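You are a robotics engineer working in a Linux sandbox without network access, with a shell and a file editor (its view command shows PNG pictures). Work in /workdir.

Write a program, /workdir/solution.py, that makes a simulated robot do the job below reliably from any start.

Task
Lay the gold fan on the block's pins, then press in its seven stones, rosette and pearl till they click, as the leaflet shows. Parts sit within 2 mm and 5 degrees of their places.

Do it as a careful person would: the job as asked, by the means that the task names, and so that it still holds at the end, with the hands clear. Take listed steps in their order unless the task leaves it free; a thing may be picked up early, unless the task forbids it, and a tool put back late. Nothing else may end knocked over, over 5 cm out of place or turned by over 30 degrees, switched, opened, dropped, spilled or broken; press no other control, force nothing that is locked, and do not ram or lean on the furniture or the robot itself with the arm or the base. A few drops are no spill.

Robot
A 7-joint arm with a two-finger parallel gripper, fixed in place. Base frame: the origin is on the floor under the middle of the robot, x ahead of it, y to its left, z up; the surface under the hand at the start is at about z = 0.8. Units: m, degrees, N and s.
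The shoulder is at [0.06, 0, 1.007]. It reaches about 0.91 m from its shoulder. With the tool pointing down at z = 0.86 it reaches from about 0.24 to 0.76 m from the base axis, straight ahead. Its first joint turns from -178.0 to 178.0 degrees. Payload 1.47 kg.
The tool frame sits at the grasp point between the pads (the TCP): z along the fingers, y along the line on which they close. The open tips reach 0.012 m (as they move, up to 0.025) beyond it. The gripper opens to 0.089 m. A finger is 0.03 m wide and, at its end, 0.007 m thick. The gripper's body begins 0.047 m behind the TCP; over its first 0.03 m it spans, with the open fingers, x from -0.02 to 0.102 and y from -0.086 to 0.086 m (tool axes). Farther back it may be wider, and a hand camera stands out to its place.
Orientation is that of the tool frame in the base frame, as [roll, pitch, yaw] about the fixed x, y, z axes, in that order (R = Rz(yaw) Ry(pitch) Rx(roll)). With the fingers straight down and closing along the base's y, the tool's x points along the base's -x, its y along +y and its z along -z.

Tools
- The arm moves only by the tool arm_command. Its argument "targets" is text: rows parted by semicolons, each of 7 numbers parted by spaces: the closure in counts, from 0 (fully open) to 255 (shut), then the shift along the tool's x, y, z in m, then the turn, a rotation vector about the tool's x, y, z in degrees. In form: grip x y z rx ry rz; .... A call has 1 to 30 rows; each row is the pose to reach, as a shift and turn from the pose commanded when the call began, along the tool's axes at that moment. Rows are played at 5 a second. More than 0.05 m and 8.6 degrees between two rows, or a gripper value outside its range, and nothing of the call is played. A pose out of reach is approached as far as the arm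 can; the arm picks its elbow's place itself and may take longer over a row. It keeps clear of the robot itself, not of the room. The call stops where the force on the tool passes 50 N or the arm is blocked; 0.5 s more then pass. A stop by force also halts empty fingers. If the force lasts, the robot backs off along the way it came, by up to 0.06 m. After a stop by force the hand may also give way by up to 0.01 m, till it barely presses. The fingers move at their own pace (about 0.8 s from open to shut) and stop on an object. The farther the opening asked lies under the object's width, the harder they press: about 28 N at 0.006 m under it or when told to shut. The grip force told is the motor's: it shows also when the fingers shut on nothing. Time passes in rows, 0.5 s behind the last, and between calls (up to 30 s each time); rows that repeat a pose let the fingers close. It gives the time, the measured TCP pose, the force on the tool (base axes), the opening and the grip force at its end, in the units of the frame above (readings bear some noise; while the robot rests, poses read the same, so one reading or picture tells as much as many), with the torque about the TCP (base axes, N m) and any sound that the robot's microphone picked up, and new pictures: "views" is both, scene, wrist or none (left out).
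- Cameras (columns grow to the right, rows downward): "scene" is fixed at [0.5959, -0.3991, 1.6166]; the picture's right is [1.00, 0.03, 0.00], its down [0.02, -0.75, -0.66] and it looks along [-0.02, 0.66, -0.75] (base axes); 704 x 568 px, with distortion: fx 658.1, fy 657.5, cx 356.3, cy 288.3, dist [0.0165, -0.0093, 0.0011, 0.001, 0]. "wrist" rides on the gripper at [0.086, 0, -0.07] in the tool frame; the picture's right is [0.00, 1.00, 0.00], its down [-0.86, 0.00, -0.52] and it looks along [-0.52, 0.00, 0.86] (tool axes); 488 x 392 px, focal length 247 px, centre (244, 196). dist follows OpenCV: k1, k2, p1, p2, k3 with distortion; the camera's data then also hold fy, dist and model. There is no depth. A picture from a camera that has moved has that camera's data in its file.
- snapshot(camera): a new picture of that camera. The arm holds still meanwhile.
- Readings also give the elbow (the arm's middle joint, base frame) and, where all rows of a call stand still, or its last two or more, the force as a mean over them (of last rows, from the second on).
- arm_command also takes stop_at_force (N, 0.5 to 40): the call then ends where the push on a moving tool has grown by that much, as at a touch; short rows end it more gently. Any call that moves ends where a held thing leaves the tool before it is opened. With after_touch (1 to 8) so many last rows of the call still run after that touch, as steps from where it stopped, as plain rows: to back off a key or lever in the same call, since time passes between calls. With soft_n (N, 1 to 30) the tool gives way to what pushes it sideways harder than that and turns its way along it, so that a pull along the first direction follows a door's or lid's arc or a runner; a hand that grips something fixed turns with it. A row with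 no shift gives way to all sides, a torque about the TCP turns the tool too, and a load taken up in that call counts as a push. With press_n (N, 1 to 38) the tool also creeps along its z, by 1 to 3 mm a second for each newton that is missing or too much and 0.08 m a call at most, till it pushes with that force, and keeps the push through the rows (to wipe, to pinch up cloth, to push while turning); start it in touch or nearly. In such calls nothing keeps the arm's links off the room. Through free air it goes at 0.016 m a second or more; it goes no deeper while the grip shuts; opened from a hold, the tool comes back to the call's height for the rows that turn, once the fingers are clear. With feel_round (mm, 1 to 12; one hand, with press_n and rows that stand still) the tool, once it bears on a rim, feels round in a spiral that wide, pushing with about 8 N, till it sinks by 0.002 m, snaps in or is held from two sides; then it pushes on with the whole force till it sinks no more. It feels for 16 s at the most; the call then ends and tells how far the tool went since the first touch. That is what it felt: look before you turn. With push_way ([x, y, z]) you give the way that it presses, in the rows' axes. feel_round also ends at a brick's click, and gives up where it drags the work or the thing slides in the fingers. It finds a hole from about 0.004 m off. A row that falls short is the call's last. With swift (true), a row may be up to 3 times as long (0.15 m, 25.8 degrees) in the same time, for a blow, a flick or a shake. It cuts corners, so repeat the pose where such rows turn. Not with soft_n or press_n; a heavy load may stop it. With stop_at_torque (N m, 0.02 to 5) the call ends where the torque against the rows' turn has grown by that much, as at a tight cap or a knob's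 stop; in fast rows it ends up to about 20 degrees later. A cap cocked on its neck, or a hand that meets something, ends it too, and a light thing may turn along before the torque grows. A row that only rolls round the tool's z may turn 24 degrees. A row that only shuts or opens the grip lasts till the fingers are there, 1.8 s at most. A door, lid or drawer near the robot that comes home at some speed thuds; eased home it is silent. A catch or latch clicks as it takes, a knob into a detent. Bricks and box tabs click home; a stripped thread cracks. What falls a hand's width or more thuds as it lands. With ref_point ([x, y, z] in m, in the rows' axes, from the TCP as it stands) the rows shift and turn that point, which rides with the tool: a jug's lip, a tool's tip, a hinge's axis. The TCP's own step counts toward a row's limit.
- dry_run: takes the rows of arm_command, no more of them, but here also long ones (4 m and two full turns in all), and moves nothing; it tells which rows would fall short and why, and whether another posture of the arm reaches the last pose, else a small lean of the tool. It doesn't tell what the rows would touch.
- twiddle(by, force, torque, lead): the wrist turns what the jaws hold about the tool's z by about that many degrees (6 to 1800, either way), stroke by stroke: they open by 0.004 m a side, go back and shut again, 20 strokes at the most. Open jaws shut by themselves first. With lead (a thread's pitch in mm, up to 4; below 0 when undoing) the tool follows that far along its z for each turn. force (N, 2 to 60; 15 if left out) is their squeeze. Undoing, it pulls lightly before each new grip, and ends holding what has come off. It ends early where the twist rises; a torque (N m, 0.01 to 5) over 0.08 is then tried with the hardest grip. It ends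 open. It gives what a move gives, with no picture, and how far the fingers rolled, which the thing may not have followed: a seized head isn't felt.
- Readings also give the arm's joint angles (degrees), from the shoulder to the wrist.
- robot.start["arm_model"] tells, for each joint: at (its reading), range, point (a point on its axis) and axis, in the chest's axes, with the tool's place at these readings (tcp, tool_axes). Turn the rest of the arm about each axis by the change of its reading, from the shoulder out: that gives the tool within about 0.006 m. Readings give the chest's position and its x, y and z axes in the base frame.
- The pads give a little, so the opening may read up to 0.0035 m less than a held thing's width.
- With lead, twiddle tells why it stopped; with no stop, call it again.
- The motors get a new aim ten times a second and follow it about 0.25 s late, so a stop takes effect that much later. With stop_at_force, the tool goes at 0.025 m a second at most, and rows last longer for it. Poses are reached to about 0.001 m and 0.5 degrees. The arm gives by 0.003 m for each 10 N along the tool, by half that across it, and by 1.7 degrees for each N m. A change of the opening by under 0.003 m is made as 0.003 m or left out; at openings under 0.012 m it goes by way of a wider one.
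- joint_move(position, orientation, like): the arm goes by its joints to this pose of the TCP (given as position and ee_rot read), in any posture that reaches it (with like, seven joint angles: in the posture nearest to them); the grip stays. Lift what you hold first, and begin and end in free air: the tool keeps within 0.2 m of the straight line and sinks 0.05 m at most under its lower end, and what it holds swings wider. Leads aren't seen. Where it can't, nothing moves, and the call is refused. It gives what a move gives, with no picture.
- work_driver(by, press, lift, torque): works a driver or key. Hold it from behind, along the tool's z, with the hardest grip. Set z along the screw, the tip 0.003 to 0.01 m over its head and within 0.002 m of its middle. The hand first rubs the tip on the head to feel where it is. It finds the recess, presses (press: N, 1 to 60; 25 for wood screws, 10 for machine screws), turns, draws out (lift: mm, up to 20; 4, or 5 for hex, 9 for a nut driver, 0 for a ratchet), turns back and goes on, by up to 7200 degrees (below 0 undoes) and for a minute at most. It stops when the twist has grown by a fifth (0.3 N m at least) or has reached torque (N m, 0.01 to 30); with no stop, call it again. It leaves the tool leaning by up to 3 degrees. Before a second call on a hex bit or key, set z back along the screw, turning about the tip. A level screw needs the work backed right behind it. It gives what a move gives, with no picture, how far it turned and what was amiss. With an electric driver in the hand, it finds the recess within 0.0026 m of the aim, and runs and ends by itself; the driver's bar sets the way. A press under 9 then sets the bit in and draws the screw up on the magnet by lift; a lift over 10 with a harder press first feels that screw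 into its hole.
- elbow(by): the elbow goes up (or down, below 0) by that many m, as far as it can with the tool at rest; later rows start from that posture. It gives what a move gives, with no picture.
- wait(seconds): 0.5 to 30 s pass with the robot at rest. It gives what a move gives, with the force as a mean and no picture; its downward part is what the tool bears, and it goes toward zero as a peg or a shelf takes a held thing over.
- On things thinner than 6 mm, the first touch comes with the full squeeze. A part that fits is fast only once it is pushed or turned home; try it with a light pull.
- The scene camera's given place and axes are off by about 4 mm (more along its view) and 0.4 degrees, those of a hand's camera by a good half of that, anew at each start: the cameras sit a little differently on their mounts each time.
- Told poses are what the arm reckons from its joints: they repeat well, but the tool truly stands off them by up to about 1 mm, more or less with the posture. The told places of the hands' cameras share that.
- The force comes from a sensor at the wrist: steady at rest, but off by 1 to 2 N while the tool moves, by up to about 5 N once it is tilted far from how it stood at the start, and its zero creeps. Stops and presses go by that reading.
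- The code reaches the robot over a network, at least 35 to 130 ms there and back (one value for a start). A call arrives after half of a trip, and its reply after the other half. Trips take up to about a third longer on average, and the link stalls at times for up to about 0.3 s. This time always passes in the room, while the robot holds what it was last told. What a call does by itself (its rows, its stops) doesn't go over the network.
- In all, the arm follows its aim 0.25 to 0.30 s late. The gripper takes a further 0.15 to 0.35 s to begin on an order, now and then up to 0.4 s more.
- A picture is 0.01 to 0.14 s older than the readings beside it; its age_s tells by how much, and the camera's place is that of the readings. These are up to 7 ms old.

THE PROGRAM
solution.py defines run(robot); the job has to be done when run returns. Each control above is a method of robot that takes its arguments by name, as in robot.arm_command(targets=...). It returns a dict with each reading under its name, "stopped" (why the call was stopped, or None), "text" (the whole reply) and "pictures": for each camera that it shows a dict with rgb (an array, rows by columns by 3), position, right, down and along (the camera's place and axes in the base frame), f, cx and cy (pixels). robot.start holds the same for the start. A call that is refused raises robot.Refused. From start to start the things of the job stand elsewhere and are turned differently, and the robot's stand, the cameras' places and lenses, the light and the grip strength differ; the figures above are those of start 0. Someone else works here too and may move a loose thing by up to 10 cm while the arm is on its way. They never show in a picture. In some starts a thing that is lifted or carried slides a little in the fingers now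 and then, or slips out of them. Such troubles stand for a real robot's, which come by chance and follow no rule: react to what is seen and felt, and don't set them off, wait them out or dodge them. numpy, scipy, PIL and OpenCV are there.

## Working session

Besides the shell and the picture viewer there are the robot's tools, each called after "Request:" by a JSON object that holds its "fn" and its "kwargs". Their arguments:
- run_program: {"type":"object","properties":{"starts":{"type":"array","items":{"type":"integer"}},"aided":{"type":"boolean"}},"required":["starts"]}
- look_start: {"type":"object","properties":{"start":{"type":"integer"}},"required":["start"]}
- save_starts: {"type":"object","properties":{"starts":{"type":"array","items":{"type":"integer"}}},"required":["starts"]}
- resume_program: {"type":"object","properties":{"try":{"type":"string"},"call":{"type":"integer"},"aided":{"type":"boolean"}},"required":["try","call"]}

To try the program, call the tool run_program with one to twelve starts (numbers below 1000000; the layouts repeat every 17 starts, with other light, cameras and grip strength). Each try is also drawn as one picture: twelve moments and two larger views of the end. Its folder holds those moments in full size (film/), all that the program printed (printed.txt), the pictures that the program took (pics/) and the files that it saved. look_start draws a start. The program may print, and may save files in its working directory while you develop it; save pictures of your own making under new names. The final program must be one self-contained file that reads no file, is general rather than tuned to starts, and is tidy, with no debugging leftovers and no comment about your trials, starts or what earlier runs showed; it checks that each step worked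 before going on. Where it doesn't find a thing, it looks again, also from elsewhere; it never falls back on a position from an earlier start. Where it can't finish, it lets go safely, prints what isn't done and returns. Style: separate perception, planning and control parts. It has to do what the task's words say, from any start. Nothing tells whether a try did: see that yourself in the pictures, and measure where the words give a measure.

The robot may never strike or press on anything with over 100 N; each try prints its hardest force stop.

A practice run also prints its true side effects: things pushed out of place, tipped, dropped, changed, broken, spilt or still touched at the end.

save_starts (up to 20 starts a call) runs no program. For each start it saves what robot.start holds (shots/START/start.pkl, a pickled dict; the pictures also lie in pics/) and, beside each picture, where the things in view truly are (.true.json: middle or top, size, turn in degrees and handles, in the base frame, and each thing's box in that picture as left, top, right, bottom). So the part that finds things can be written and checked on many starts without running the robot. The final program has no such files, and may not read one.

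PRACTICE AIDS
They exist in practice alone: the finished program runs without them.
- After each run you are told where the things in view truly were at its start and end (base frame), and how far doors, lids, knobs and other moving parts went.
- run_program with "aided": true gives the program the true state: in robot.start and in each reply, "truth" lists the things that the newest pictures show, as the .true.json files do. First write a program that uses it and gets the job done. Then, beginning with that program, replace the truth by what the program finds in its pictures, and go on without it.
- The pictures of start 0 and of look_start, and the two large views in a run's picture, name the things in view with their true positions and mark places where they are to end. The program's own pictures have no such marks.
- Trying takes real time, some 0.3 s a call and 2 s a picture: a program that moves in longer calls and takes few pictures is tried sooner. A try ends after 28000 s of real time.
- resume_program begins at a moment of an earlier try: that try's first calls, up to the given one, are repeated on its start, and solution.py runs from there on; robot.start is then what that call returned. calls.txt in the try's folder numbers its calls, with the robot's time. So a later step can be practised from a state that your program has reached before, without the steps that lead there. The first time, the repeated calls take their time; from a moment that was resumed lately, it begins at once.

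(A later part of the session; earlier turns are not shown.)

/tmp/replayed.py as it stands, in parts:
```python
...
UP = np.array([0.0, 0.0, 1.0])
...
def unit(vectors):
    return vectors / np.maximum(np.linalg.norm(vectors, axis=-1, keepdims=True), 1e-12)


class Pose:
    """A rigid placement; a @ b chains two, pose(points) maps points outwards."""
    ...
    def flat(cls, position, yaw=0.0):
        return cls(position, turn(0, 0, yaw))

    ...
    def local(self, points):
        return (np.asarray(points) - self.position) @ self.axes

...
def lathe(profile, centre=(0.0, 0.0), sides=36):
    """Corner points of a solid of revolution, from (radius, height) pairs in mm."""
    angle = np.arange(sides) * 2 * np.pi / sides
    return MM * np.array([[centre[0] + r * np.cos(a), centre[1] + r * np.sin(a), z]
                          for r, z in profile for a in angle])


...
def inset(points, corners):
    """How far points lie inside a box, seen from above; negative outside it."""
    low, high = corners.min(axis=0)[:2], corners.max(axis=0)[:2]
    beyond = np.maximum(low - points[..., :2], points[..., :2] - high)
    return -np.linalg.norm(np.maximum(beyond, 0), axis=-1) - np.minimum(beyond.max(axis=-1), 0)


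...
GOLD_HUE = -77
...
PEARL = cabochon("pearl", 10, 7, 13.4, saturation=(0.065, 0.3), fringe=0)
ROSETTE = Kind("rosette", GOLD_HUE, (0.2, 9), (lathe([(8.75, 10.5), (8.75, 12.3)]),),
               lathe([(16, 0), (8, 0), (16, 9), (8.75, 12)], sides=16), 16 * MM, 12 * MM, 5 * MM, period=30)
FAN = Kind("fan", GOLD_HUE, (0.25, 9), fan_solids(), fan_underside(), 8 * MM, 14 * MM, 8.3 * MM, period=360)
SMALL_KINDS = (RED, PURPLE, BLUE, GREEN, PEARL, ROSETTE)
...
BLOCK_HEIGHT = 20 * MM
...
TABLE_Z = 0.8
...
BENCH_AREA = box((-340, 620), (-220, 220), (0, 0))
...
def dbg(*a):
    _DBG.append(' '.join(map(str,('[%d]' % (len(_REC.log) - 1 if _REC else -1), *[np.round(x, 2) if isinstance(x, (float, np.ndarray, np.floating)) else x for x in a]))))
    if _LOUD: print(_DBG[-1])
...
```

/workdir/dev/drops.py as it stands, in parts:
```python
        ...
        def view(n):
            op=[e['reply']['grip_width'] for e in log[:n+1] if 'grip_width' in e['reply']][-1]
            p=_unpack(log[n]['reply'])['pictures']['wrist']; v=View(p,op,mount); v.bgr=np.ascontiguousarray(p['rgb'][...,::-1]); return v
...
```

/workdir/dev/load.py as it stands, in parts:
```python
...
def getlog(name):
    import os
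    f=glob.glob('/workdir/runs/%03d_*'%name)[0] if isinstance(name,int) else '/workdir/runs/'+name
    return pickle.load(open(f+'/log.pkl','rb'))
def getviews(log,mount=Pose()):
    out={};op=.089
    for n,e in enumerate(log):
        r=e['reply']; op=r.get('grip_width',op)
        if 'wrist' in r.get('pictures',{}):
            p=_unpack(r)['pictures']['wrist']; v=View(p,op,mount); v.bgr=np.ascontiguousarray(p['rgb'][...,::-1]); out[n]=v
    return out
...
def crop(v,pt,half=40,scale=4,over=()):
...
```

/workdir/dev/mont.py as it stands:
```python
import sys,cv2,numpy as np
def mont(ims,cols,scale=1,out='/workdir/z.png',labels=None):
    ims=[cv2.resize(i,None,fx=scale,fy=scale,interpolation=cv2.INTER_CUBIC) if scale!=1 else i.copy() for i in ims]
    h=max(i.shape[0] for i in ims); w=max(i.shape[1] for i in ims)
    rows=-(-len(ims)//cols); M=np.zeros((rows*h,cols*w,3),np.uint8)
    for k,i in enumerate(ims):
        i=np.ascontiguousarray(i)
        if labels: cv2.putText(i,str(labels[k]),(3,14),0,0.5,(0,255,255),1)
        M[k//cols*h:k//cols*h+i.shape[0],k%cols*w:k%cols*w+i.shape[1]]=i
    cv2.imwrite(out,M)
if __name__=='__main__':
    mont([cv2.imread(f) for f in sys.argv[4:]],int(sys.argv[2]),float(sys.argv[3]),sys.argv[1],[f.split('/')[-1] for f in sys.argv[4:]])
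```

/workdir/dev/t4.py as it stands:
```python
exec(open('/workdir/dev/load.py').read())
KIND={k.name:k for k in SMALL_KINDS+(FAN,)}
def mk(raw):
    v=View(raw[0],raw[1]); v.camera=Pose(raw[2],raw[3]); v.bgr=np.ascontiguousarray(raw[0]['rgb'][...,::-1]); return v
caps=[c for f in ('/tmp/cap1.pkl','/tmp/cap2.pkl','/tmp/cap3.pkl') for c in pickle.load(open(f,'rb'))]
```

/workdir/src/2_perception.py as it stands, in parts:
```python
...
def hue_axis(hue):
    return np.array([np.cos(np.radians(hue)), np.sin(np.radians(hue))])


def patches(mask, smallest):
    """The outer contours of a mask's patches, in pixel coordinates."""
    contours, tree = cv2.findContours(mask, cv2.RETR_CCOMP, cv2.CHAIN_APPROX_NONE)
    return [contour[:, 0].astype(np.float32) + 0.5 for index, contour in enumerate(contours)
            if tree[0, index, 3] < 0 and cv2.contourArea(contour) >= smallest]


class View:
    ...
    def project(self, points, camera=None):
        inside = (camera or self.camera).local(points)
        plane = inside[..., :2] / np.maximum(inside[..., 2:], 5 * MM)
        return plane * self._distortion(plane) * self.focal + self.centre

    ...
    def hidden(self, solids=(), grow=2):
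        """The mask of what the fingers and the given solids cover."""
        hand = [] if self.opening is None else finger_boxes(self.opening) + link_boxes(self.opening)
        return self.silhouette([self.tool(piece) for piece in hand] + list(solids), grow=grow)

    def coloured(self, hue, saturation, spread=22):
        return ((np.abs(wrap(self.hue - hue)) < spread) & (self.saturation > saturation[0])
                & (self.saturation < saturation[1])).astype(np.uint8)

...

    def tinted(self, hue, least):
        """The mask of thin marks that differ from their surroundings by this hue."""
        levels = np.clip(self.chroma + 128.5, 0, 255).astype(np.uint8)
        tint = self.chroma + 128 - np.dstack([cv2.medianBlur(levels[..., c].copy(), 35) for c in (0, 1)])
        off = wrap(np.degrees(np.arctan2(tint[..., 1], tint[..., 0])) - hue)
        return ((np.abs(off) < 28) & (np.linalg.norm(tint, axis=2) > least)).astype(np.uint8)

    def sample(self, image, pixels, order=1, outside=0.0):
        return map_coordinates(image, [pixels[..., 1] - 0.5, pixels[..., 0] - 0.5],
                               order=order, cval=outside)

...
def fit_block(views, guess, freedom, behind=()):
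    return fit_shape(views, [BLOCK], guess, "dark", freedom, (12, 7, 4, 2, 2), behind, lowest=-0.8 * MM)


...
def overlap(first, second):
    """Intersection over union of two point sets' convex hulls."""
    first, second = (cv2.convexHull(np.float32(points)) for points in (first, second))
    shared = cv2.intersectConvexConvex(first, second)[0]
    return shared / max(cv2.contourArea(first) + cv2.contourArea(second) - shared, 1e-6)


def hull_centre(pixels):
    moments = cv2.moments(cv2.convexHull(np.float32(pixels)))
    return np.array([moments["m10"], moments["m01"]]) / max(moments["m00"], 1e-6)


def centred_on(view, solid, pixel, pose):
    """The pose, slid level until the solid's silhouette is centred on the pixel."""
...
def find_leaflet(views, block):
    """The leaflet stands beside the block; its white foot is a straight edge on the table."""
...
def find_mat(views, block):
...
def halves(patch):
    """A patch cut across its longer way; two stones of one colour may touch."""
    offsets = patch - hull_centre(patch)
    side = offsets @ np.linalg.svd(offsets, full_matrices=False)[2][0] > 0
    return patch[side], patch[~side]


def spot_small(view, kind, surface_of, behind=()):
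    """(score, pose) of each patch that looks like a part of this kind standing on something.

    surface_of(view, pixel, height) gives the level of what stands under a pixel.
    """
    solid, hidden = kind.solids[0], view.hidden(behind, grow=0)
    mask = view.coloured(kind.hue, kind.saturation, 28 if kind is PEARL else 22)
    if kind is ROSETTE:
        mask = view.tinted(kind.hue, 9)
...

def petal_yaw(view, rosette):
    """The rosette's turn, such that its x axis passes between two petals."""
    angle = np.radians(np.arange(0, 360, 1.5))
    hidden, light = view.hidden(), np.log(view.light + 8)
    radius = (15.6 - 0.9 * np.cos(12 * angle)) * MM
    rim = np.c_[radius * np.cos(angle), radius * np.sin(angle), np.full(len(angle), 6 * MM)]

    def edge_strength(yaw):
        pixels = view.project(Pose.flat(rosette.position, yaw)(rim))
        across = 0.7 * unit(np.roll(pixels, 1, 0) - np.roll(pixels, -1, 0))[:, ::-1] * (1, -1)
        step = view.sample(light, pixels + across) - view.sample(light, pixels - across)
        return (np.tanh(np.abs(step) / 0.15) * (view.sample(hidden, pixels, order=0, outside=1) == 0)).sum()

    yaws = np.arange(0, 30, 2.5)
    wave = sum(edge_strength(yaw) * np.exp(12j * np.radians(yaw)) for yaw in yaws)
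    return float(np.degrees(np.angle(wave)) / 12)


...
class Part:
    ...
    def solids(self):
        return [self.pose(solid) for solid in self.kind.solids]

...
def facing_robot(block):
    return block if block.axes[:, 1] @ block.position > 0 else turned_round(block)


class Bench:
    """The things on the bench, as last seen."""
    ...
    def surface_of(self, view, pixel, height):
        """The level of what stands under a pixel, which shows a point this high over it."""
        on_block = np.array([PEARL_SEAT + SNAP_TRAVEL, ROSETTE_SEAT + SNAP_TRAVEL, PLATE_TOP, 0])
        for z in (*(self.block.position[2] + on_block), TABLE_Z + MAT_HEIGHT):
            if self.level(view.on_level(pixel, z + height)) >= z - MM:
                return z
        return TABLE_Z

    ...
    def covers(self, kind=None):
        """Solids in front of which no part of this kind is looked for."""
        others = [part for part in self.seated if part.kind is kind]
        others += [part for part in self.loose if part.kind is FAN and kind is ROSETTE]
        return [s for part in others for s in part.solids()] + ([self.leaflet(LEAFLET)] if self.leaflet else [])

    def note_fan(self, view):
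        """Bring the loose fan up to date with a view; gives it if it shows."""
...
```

View /workdir/z.png

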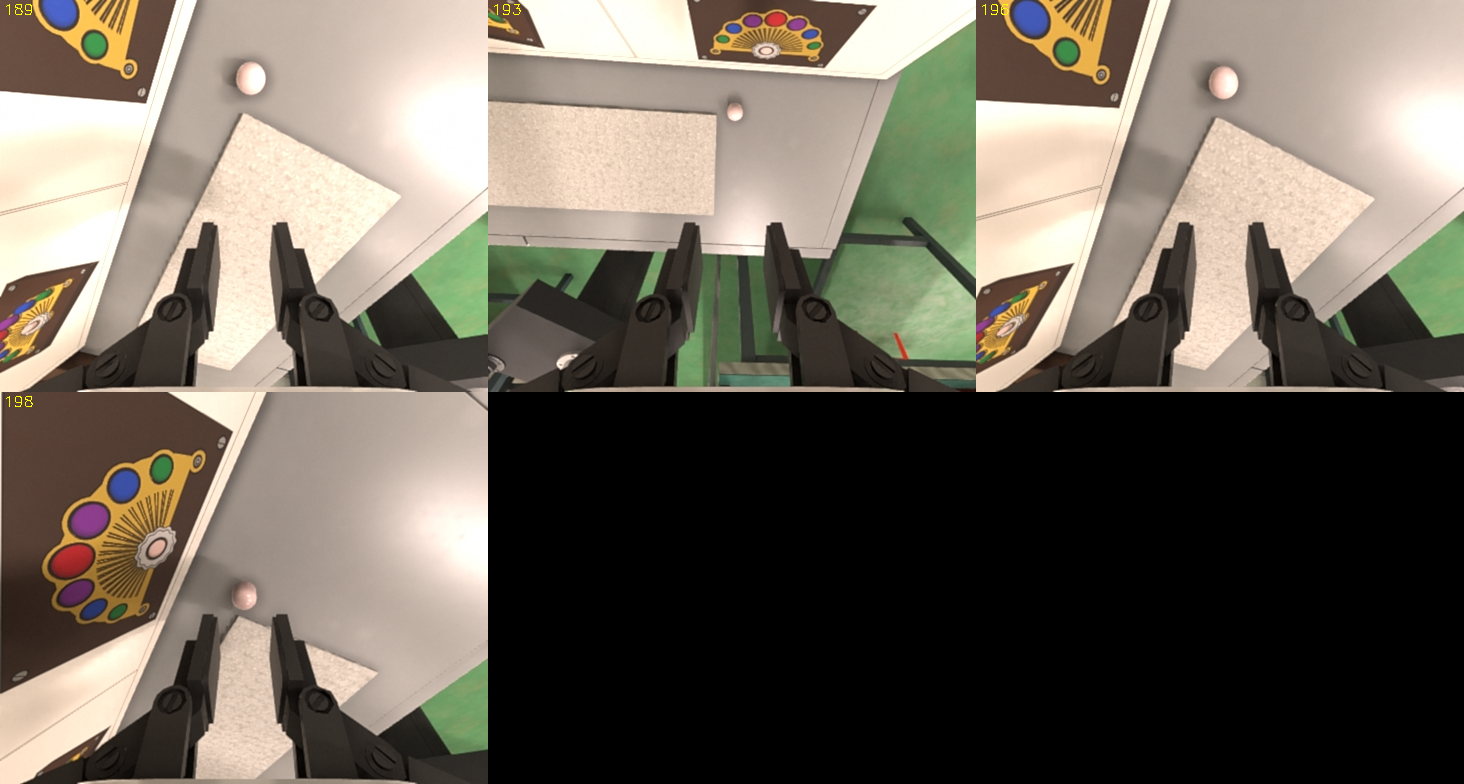

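```bash
cd /workdir; cat > dev/t7.py <<'EOF'
exec(open('/workdir/dev/load.py').read())
import os,re
def pearlviews(pattern):
    out=[]
    for run in sorted(glob.glob('/workdir/runs/'+pattern)):
        if not os.path.exists(run+'/dbg.txt'): continue
        txt=open(run+'/dbg.txt').read()
        m=re.findall(r'\[(\d+)\] pearl (?:2 )?\[([^\]]*)\]',txt); mo=re.findall(r'mount \[([^\]]*)\]',txt)
        if not m: continue
        n=int(m[0][0]); x=np.array(m[0][1].split(),float)[:3]/1000; x[2]=.803 if x[2]>.8025 else .8
        log=getlog(os.path.basename(run))[:n+1]; V=getviews(log,Pose(np.array(mo[-1].split(),float)/1000))
        for k,v in V.items():
            px=v.project(x+UP*.007)
            d=np.linalg.norm(x-v.camera.position)
            if k>0 and d<.42 and not v.sample(v.hidden(grow=8),px[None],order=0,outside=1)[0] and 12<px[0]<476 and 12<px[1]<380: out.append((run[-11:],k,v,x,d))
    return out
EOF
cat > /tmp/a.py <<'EOF'
exec(open('/workdir/dev/t7.py').read())
PV=pearlviews('01[89]_*')+pearlviews('023_*')
pickle.dump([(r,k,(dict(rgb=v.bgr[...,::-1],position=v.told.position,right=v.told.axes[:,0],down=v.told.axes[:,1],along=v.told.axes[:,2],f=v.focal[0],fy=v.focal[1],cx=v.centre[0],cy=v.centre[1],dist=v.radial),v.opening,v.camera.position,v.camera.axes),x,d) for r,k,v,x,d in PV],open('/tmp/pearl.pkl','wb'))
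print(len(PV))
EOF
python3 /tmp/a.py
cat > /tmp/b.py <<'EOF'
exec(open('/workdir/dev/t4.py').read().split('caps=')[0])
PV=[(r,k,mk(raw),x,d) for r,k,raw,x,d in pickle.load(open('/tmp/pearl.pkl','rb'))]
res=[];fp=0
for r,k,v,x,d in PV:
    f=spot_small(v,PEARL,lambda *a:x[2])
    s=max([sc for sc,p in f if np.linalg.norm(p.position-x)<.008],default=0); res.append(s)
res=np.array(res); D=np.array([p[4] for p in PV])
for lo,hi in((0,.16),(.16,.25),(.25,.33),(.33,.42)):
    m=(D>lo)&(D<=hi); print(lo,hi,m.sum(),(res[m]>0).mean().round(2),np.percentile(res[m],[10,50]).round(2))
bad=[p for p,s in zip(PV,res) if s<.6 and p[4]<.33]
print(len(bad))
ims=[];L=[]
for r,k,v,x,d in bad[:36]:
    ims.append(crop(v,x+UP*.007,24,3)); b=v.bgr; v.bgr=np.dstack([v.coloured(PEARL.hue,PEARL.saturation,28)*255]*3); ims.append(crop(v,x+UP*.007,24,3)); L+=[r[-2:]+' %d'%k,'']
if ims: mont(ims,cols=12,labels=L)
EOF
python3 /tmp/b.py
```

```text
204
0 0.16 86 0.97 [0.58 0.82]
0.16 0.25 69 0.93 [0.53 0.73]
0.25 0.33 28 0.93 [0.63 0.88]
0.33 0.42 21 0.86 [0.   0.85]
26
```

View /workdir/z.png

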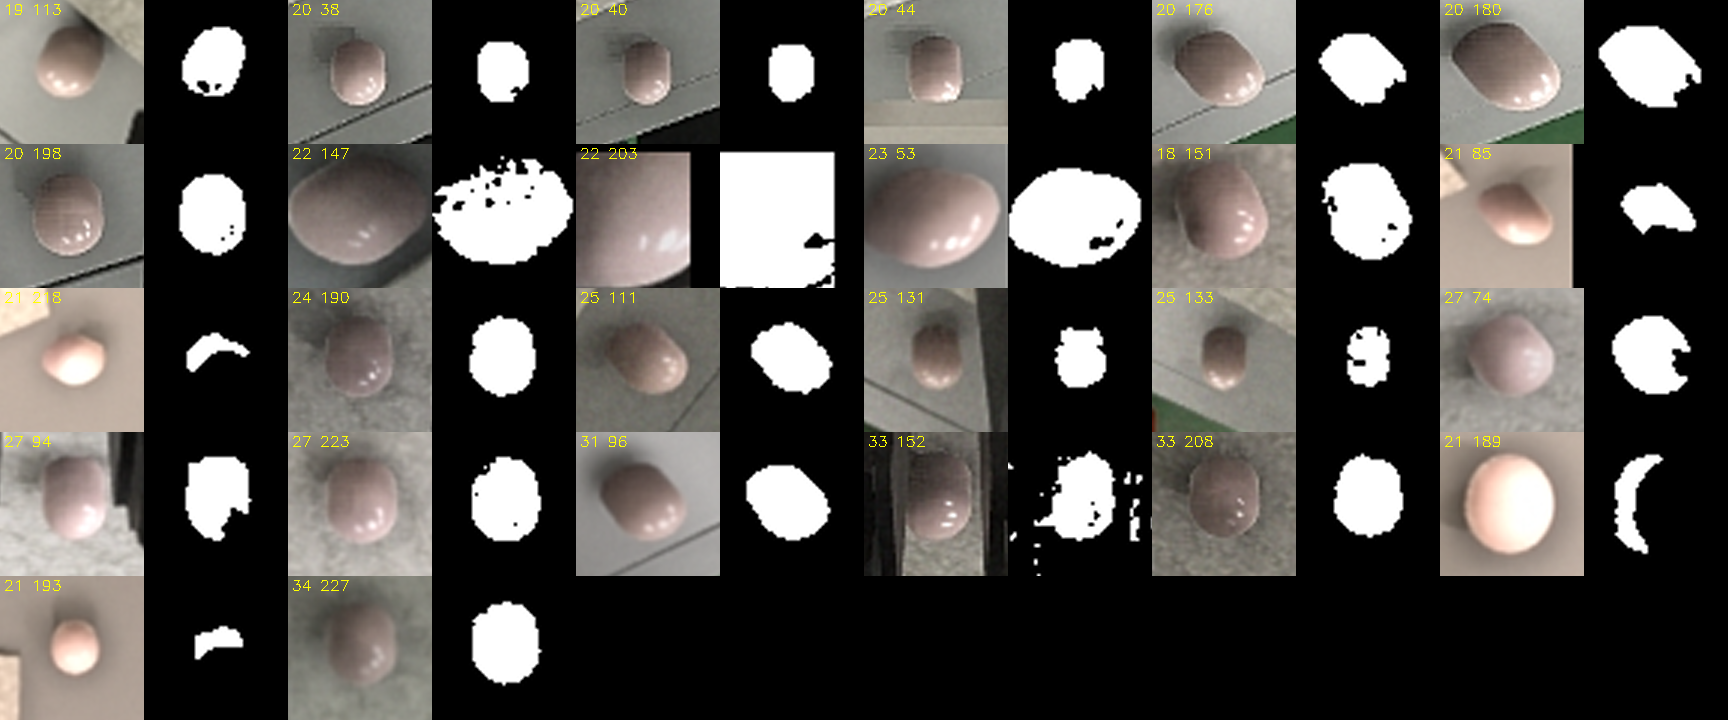

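```bash
cd /workdir; python3 - <<'EOF'
p='src/2_perception.py'; s=open(p).read()
old=s[s.index("def spot_small("):s.index("def petal_yaw(")]
new='''def coloured_patches(view, kind, hidden):
    """The patches that have a kind's colour. The pearl is pale: it may be shaded or glare white."""
    def cleaned(mask, *operations):
        mask = mask & (1 - hidden)
        for operation in operations:
            mask = cv2.morphologyEx(mask, operation, np.ones((3, 3), np.uint8))
        return patches(mask, 14)

    if kind is not PEARL:
        mask = view.tinted(kind.hue, 9) if kind is ROSETTE else view.coloured(kind.hue, kind.saturation)
        return cleaned(mask, cv2.MORPH_CLOSE)
    pink, usual = view.coloured(kind.hue, kind.saturation, 28), np.median(view.light[hidden == 0])
    masks = [pink & (view.light > 0.8 * usual), pink & (view.light > 0.45 * usual), pink | (view.light > 215)]
    return [patch for mask in masks for patch in cleaned(mask, cv2.MORPH_OPEN, cv2.MORPH_CLOSE)
            if view.sample(pink, patch, order=0).mean() > 0.25]


def spot_small(view, kind, surface_of, behind=()):
    """(score, pose) of each patch that looks like a part of this kind standing on something.

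    surface_of(view, pixel, height) gives the level of what stands under a pixel.
    """
    def match(patch):
        def plain(times):
            return (view.sample(view.saturation, pixel + (expected - pixel) * times, order=0) < 0.25).mean()

        pixel, solid = hull_centre(patch), kind.solids[0]
        level = surface_of(view, pixel, solid[:, 2].mean())
        pose = centred_on(view, solid, pixel, Pose((0, 0, level)))
        expected = view.project(pose(solid))
        if level < TABLE_Z + BLOCK_HEIGHT / 2:
            stands_out = plain(3 if kind is ROSETTE else 2) > 0.4
        else:
            stands_out = kind is not ROSETTE or min(plain(0.3), plain(1.4)) > 0.7
        return stands_out * overlap(patch + 0.5 * unit(patch - pixel), expected), pose

    matches, found = [], []
    for patch in coloured_patches(view, kind, view.hidden(behind, grow=0)):
        whole = match(patch)
        split = 0.3 < whole[0] < 0.6 and len(patch) > 60 and kind not in (ROSETTE, PEARL)
        pair = [match(half) for half in halves(patch)] if split else []
        matches += pair if pair and min(score for score, _ in pair) > 0.65 else [whole]
    for score, pose in sorted(matches, key=lambda pair: -pair[0]):
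        if score > 0.5 and all(np.linalg.norm(pose.position - other.position) > kind.radius for _, other in found):
            found.append((score, pose))
    return found


'''
s=s.replace(old,new)
open(p,'w').write(s)
EOF
cat >> /tmp/b.py <<'EOF'
import time
ims=[];L=[];t=time.process_time()
for r,k,v,x,d in PV:
    v=mk([q for q in pickle.load(open('/tmp/pearl.pkl','rb')) if q[0]==r and q[1]==k][0][2]) if v.bgr.max()==255 and (v.bgr[...,0]==v.bgr[...,2]).all() else v
    for sc,p in spot_small(v,PEARL,lambda *a:x[2]):
        if np.linalg.norm(p.position-x)>.008 and np.linalg.norm(p.position-v.camera.position)<.55: ims.append(crop(v,p(UP*.007),24,3)); L.append('%s %.2f'%(r[-2:],sc))
print('false',len(ims),(time.process_time()-t)/len(PV))
mont(ims[:72],cols=12,labels=L[:72])
EOF
python3 /tmp/b.py
```

```text
0 0.16 86 1.0 [0.89 0.94]
0.16 0.25 69 1.0 [0.89 0.93]
0.25 0.33 28 1.0 [0.87 0.92]
0.33 0.42 21 0.95 [0.85 0.89]
0
false 8 0.010452937808823523
```

View /workdir/z.png

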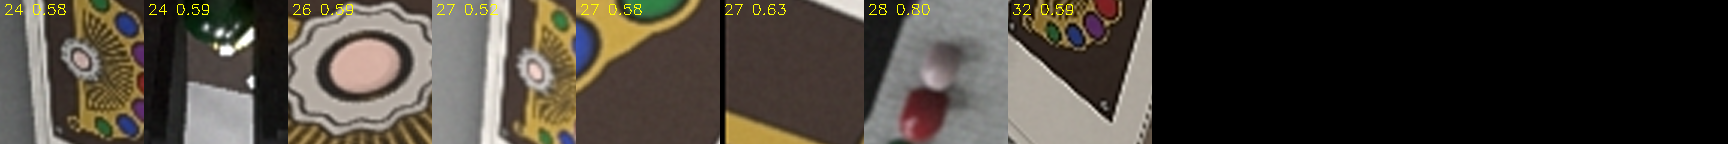

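```bash
cd /workdir; cat > dev/t8.py <<'EOF'
exec(open('/workdir/dev/load.py').read())
import os,re,collections
res=collections.defaultdict(list); ims=[];L=[]
for run in sorted(r for p in sys.argv[1:] for r in glob.glob('/workdir/runs/'+p)):
    if not os.path.exists(run+'/dbg.txt'): continue
    txt=open(run+'/dbg.txt').read(); mo=re.findall(r'mount \[([^\]]*)\]',txt)
    if not mo: continue
    V=getviews(getlog(os.path.basename(run)),Pose(np.array(mo[-1].split(),float)/1000))
    for kind in SMALL_KINDS:
        m=re.findall(r'\[(\d+)\] %s (?:2 )?\[([^\]]*)\]'%kind.name,txt)
        if not m or kind.name+' is not where' in txt or 'instead of on the '+kind.name in txt: continue
        n=int(m[0][0]); x=np.array(m[0][1].split(),float)[:3]/1000; x[2]=.803 if x[2]>.8028 else .8
        for k,v in V.items():
            px=v.project(x+UP*.007); d=np.linalg.norm(x-v.camera.position); r=kind.radius*247/d+4
            if 0<k<=n and d<.42 and not v.sample(v.hidden(grow=int(r)),px[None],order=0,outside=1)[0] and r<px[0]<488-r and r<px[1]<392-r:
                s=max([sc for sc,p in spot_small(v,kind,lambda *a:x[2]) if np.linalg.norm(p.position-x)<.008],default=0)
                res[kind.name].append((d,s))
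                if s<.62 and d<.36:
                    ims.append(crop(v,x+UP*.007,24,3)); b=v.bgr; v.bgr=np.dstack([(v.tinted(kind.hue,9) if kind is ROSETTE else v.coloured(kind.hue,kind.saturation))*255]*3); ims.append(crop(v,x+UP*.007,24,3)); v.bgr=b; L+=[run[-2:]+' %d'%k,'%.2f %.2f'%(s,d)]
for k,a in res.items():
    a=np.array(a); print(k,[(int(m.sum()),float((a[m,1]>0).mean().round(2)),np.percentile(a[m,1],[10,50]).round(2).tolist()) for m in [(a[:,0]>lo)&(a[:,0]<=hi) for lo,hi in((0,.16),(.16,.25),(.25,.33),(.33,.42))] if m.any()])
print(len(ims)//2)
if ims: mont(ims[:96],cols=12,labels=L[:96])
EOF
python3 dev/t8.py '01[89]_*' '023_*'
```

```text
red stone [(39, 1.0, [0.88, 0.9]), (8, 1.0, [0.88, 0.9]), (19, 0.95, [0.85, 0.91]), (15, 0.93, [0.88, 0.93])]
purple stone [(46, 1.0, [0.89, 0.93]), (22, 1.0, [0.85, 0.94]), (27, 1.0, [0.87, 0.91]), (19, 0.95, [0.89, 0.92])]
blue stone [(66, 1.0, [0.87, 0.93]), (26, 1.0, [0.86, 0.93]), (27, 1.0, [0.88, 0.92]), (20, 0.95, [0.74, 0.92])]
green stone [(70, 1.0, [0.88, 0.93]), (101, 0.98, [0.86, 0.94]), (42, 0.98, [0.87, 0.92]), (26, 0.96, [0.78, 0.88])]
pearl [(78, 1.0, [0.89, 0.94]), (67, 1.0, [0.89, 0.93]), (29, 1.0, [0.87, 0.92]), (20, 0.95, [0.85, 0.89])]
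rosette [(84, 1.0, [0.77, 0.87]), (44, 0.95, [0.59, 0.78]), (17, 0.76, [0.0, 0.79]), (13, 0.69, [0.0, 0.6])]
26
```

View /workdir/z.png

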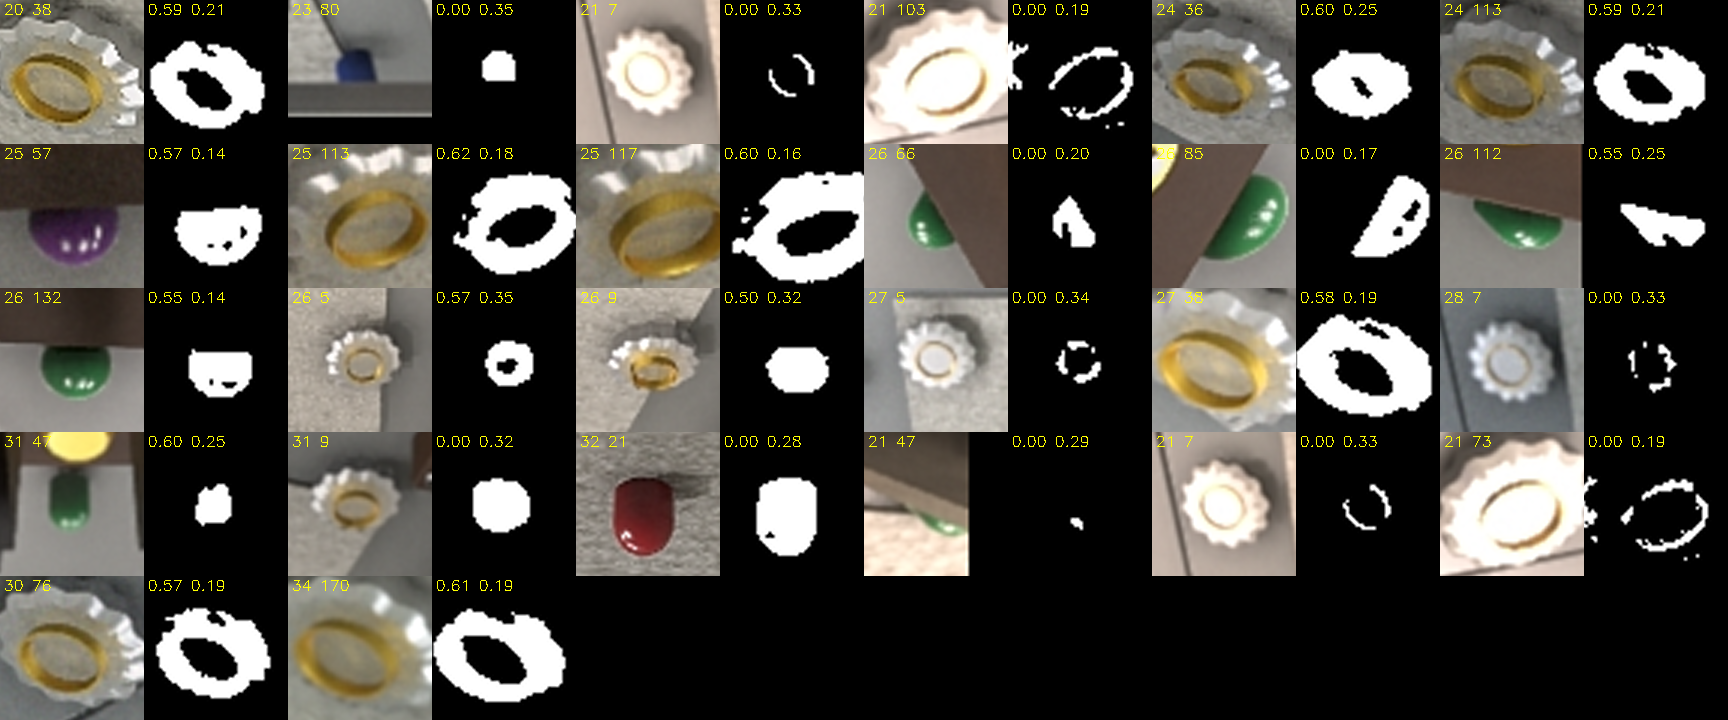

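```bash
cd /workdir; python3 - <<'EOF'
p='src/2_perception.py'; s=open(p).read()
old=s[s.index("def coloured_patches("):s.index("def spot_small(")]
new='''def coloured_patches(view, kind, hidden):
    """The patches that have a kind's colour.

    The rosette's thin ring and the pale pearl change much with the light, so each has several masks.
    """
    def cleaned(mask, *operations):
        mask = mask & (1 - hidden)
        for operation in operations:
            mask = cv2.morphologyEx(mask, operation, np.ones((3, 3), np.uint8))
        return patches(mask, 14)

    if kind is ROSETTE:
        tint = view.tint(kind.hue)
        return (cleaned(tint > 9, cv2.MORPH_CLOSE) + cleaned(tint > 24, cv2.MORPH_CLOSE)
                + cleaned(tint > 7.5, cv2.MORPH_DILATE, cv2.MORPH_CLOSE))
    if kind is PEARL:
        pink, usual = view.coloured(kind.hue, kind.saturation, 28), np.median(view.light[hidden == 0])
        masks = [pink & (view.light > 0.8 * usual), pink & (view.light > 0.45 * usual), pink | (view.light > 215)]
        return [patch for mask in masks for patch in cleaned(mask, cv2.MORPH_OPEN, cv2.MORPH_CLOSE)
                if view.sample(pink, patch, order=0).mean() > 0.25]
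    return cleaned(view.coloured(kind.hue, kind.saturation), cv2.MORPH_CLOSE)


'''
s=s.replace(old,new)
s=s.replace('''    def tinted(self, hue, least):
        """The mask of thin marks that differ from their surroundings by this hue."""''','''    def tint(self, hue):
        """How strongly thin marks differ from their surroundings by this hue."""''')
s=s.replace("return ((np.abs(off) < 28) & (np.linalg.norm(tint, axis=2) > least)).astype(np.uint8)","return np.linalg.norm(tint, axis=2) * (np.abs(off) < 28)")
open(p,'w').write(s)
EOF
sed -i 's/v.tinted(kind.hue,9)/np.uint8(v.tint(kind.hue)>7.5)/' dev/t8.py
cat > dev/t9.py <<'EOF'
# false sightings in the real flow: replays the noting of all views with the bench as first known
exec(open('/workdir/dev/load.py').read())
import os,re,json
ims=[];L=[];nv=0
for run in sorted(r for p in sys.argv[1:] for r in glob.glob('/workdir/runs/'+p)):
    if not os.path.exists(run+'/dbg.txt'): continue
    txt=open(run+'/dbg.txt').read(); mo=re.findall(r'mount \[([^\]]*)\]',txt); bl=re.findall(r'\] block \[([^\]]*)\]',txt); m=re.findall(r'\[(\d+)\] fan off',txt)
    if not bl or not m: continue
    V=getviews(getlog(os.path.basename(run)),Pose(np.array(mo[-1].split(),float)/1000))
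    x=np.array(bl[-1].split(),float); b=Bench(facing_robot(fit_block([V[k] for k in sorted(V)[1:4]],Pose.flat(x[:3]/1000,x[3]),(.1,.1,0,0,0,.1)).pose))
    vs=[V[k] for k in sorted(V)[1:4]]; b.leaflet=find_leaflet(vs,b.frame); b.mat=find_mat(vs,b.frame); any(b.note_fan(v) for v in vs)
    for kind in (ROSETTE,PEARL):
        ms=re.findall(r'\[(\d+)\] %s (?:2 )?\[([^\]]*)\]'%kind.name,txt); xs=[np.array(q[1].split(),float)[:3]/1000 for q in ms]
        if not ms: continue
        b.seated=[]; fan=[p for p in b.loose]
        for k,v in V.items():
            if k>int(ms[0][0]) or k==0 or (v.opening<.0205 and k>20): continue
            if k>=int(m[-1]): b.loose=[]; b.seated=[Part(FAN,b.block)]
            nv+=1
            for sc,p in spot_small(v,kind,b.surface_of,b.covers(kind)):
                if inset(b.frame.local(p.position),BENCH_AREA)>0 and np.linalg.norm(p.position-v.camera.position)<.55 and min(np.linalg.norm((p.position-x)[:2]) for x in xs)>.012:
                    ims.append(crop(v,p(UP*.009),24,3)); L.append('%s %s%d %.2f'%(run[-2:],kind.name[0],k,sc))
        b.loose=fan
print(nv,len(ims))
mont(ims[:96],cols=12,labels=L[:96])
EOF
python3 dev/t8.py '01[89]_*' '023_*' | tail -3; python3 dev/t9.py '01[89]_*' '023_*'
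```

```text
pearl [(78, 1.0, [0.89, 0.94]), (67, 1.0, [0.89, 0.93]), (29, 1.0, [0.87, 0.92]), (20, 0.95, [0.85, 0.89])]
rosette [(84, 1.0, [0.92, 0.95]), (44, 1.0, [0.77, 0.91]), (17, 0.88, [0.38, 0.83]), (13, 0.85, [0.12, 0.73])]
11
1093 184
```

View /workdir/z.png

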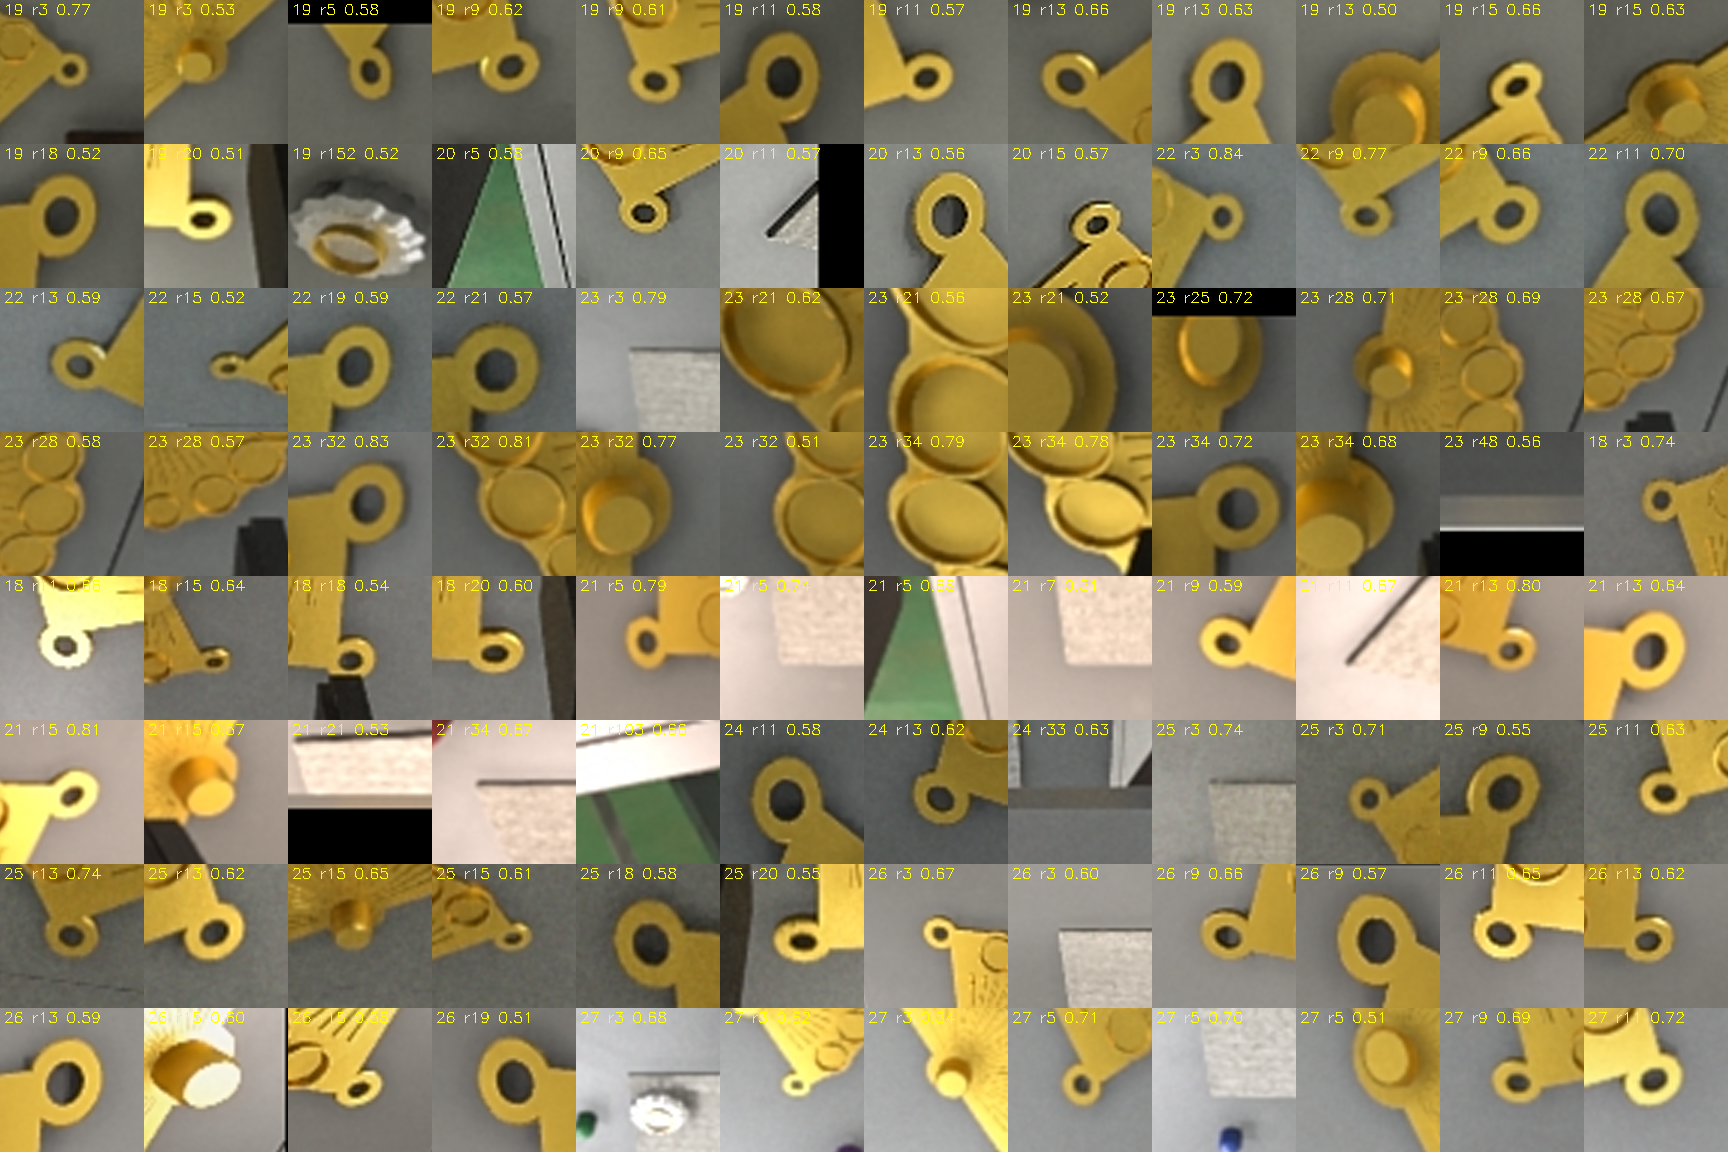

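```bash
cd /workdir; cat > /tmp/a.py <<'EOF'
exec(open('/workdir/dev/load.py').read())
import os,re,json
rows=[];ims=[]
for run in sorted(r for p in sys.argv[1:] for r in glob.glob('/workdir/runs/'+p)):
    if not os.path.exists(run+'/dbg.txt'): continue
    txt=open(run+'/dbg.txt').read(); mo=re.findall(r'mount \[([^\]]*)\]',txt); bl=re.findall(r'\] block \[([^\]]*)\]',txt); m=re.findall(r'\[(\d+)\] fan off',txt)
    if not bl or not m: continue
    V=getviews(getlog(os.path.basename(run)),Pose(np.array(mo[-1].split(),float)/1000))
    x=np.array(bl[-1].split(),float); b=Bench(facing_robot(Pose.flat(x[:3]/1000,x[3])))
    vs=[V[k] for k in sorted(V)[1:4]]; b.leaflet=find_leaflet(vs,b.frame); b.mat=find_mat(vs,b.frame)
    kind=ROSETTE
    ms=re.findall(r'\[(\d+)\] %s (?:2 )?\[([^\]]*)\]'%kind.name,txt); xs=[np.array(q[1].split(),float)[:3]/1000 for q in ms]
    if not ms: continue
    for k,v in V.items():
        if k>int(ms[0][0]) or k==0: continue
        if k>=int(m[-1]): b.seated=[Part(FAN,b.block)]
        g=v.chroma@hue_axis(GOLD_HUE)
        for patch in coloured_patches(v,kind,v.hidden(b.covers(kind),grow=0)):
            px=hull_centre(patch); sol=kind.solids[0]; lv=b.surface_of(v,px,.011); p=centred_on(v,sol,px,Pose((0,0,lv)))
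            sc=overlap(patch+.5*unit(patch-px),v.project(p(sol)))
            if sc>.5 and inset(b.frame.local(p.position),BENCH_AREA)>0 and np.linalg.norm(p.position-v.camera.position)<.55:
                true=min(np.linalg.norm((p.position-x)[:2]) for x in xs)<.012
                def circ(r,z=11.5): return v.sample(g,v.project(p(lathe([(r,z)],sides=24))))
                ring=np.max([circ(r) for r in (7,8,9)],0); outer=circ(13.5,9); inner=circ(2.5,11.5)
                rows.append([true,sc,np.percentile(ring,30),np.median(ring),np.percentile(outer,80),np.median(outer),inner.min(),np.linalg.norm(p.position-v.camera.position)]); ims.append(crop(v,p(UP*.009),24,3))
pickle.dump((np.array(rows),ims),open('/tmp/ring.pkl','wb'))
EOF
python3 /tmp/a.py '01[89]_*' '023_*'; cat > /tmp/b.py <<'EOF'
exec(open('/workdir/dev/load.py').read())
R,ims=pickle.load(open('/tmp/ring.pkl','rb'))
T=R[:,0]>0; print(T.sum(),(~T).sum())
for name,c in (('r30-o80',R[:,2]-R[:,4]),('r50-o80',R[:,3]-R[:,4]),('r50-max(o80,in)',R[:,3]-np.maximum(R[:,4],R[:,6])),('r30-max(o80,in)',R[:,2]-np.maximum(R[:,4],R[:,6]))):
    print(name,'true',np.percentile(c[T],[0,1,5,20,50]),'false',np.percentile(c[~T],[50,90,95,99,100]))
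c=R[:,2]-np.maximum(R[:,4],R[:,6])
o=[i for i in np.argsort(-c) if not T[i]][:36]+[i for i in np.argsort(c) if T[i]][:24]
mont([ims[i] for i in o],cols=12,labels=['%d %.1f %.2f'%(T[i],c[i],R[i,1]) for i in o])
EOF
python3 /tmp/b.py
```

```text
646 2290
r30-o80 true [-30.55 -16.43  -1.37  13.08  35.99] false [-33.61  -0.37   5.14  23.6   44.42]
r50-o80 true [-13.82  -3.05   5.28  17.42  41.58] false [-5.19 10.84 20.53 39.55 72.25]
r50-max(o80,in) true [-24.91  -6.89   1.5   16.38  40.62] false [-8.63  4.23 12.86 35.38 66.13]
r30-max(o80,in) true [-38.42 -25.44  -3.29  11.36  35.1 ] false [-37.17  -4.18  -0.29  22.04  44.42]
```

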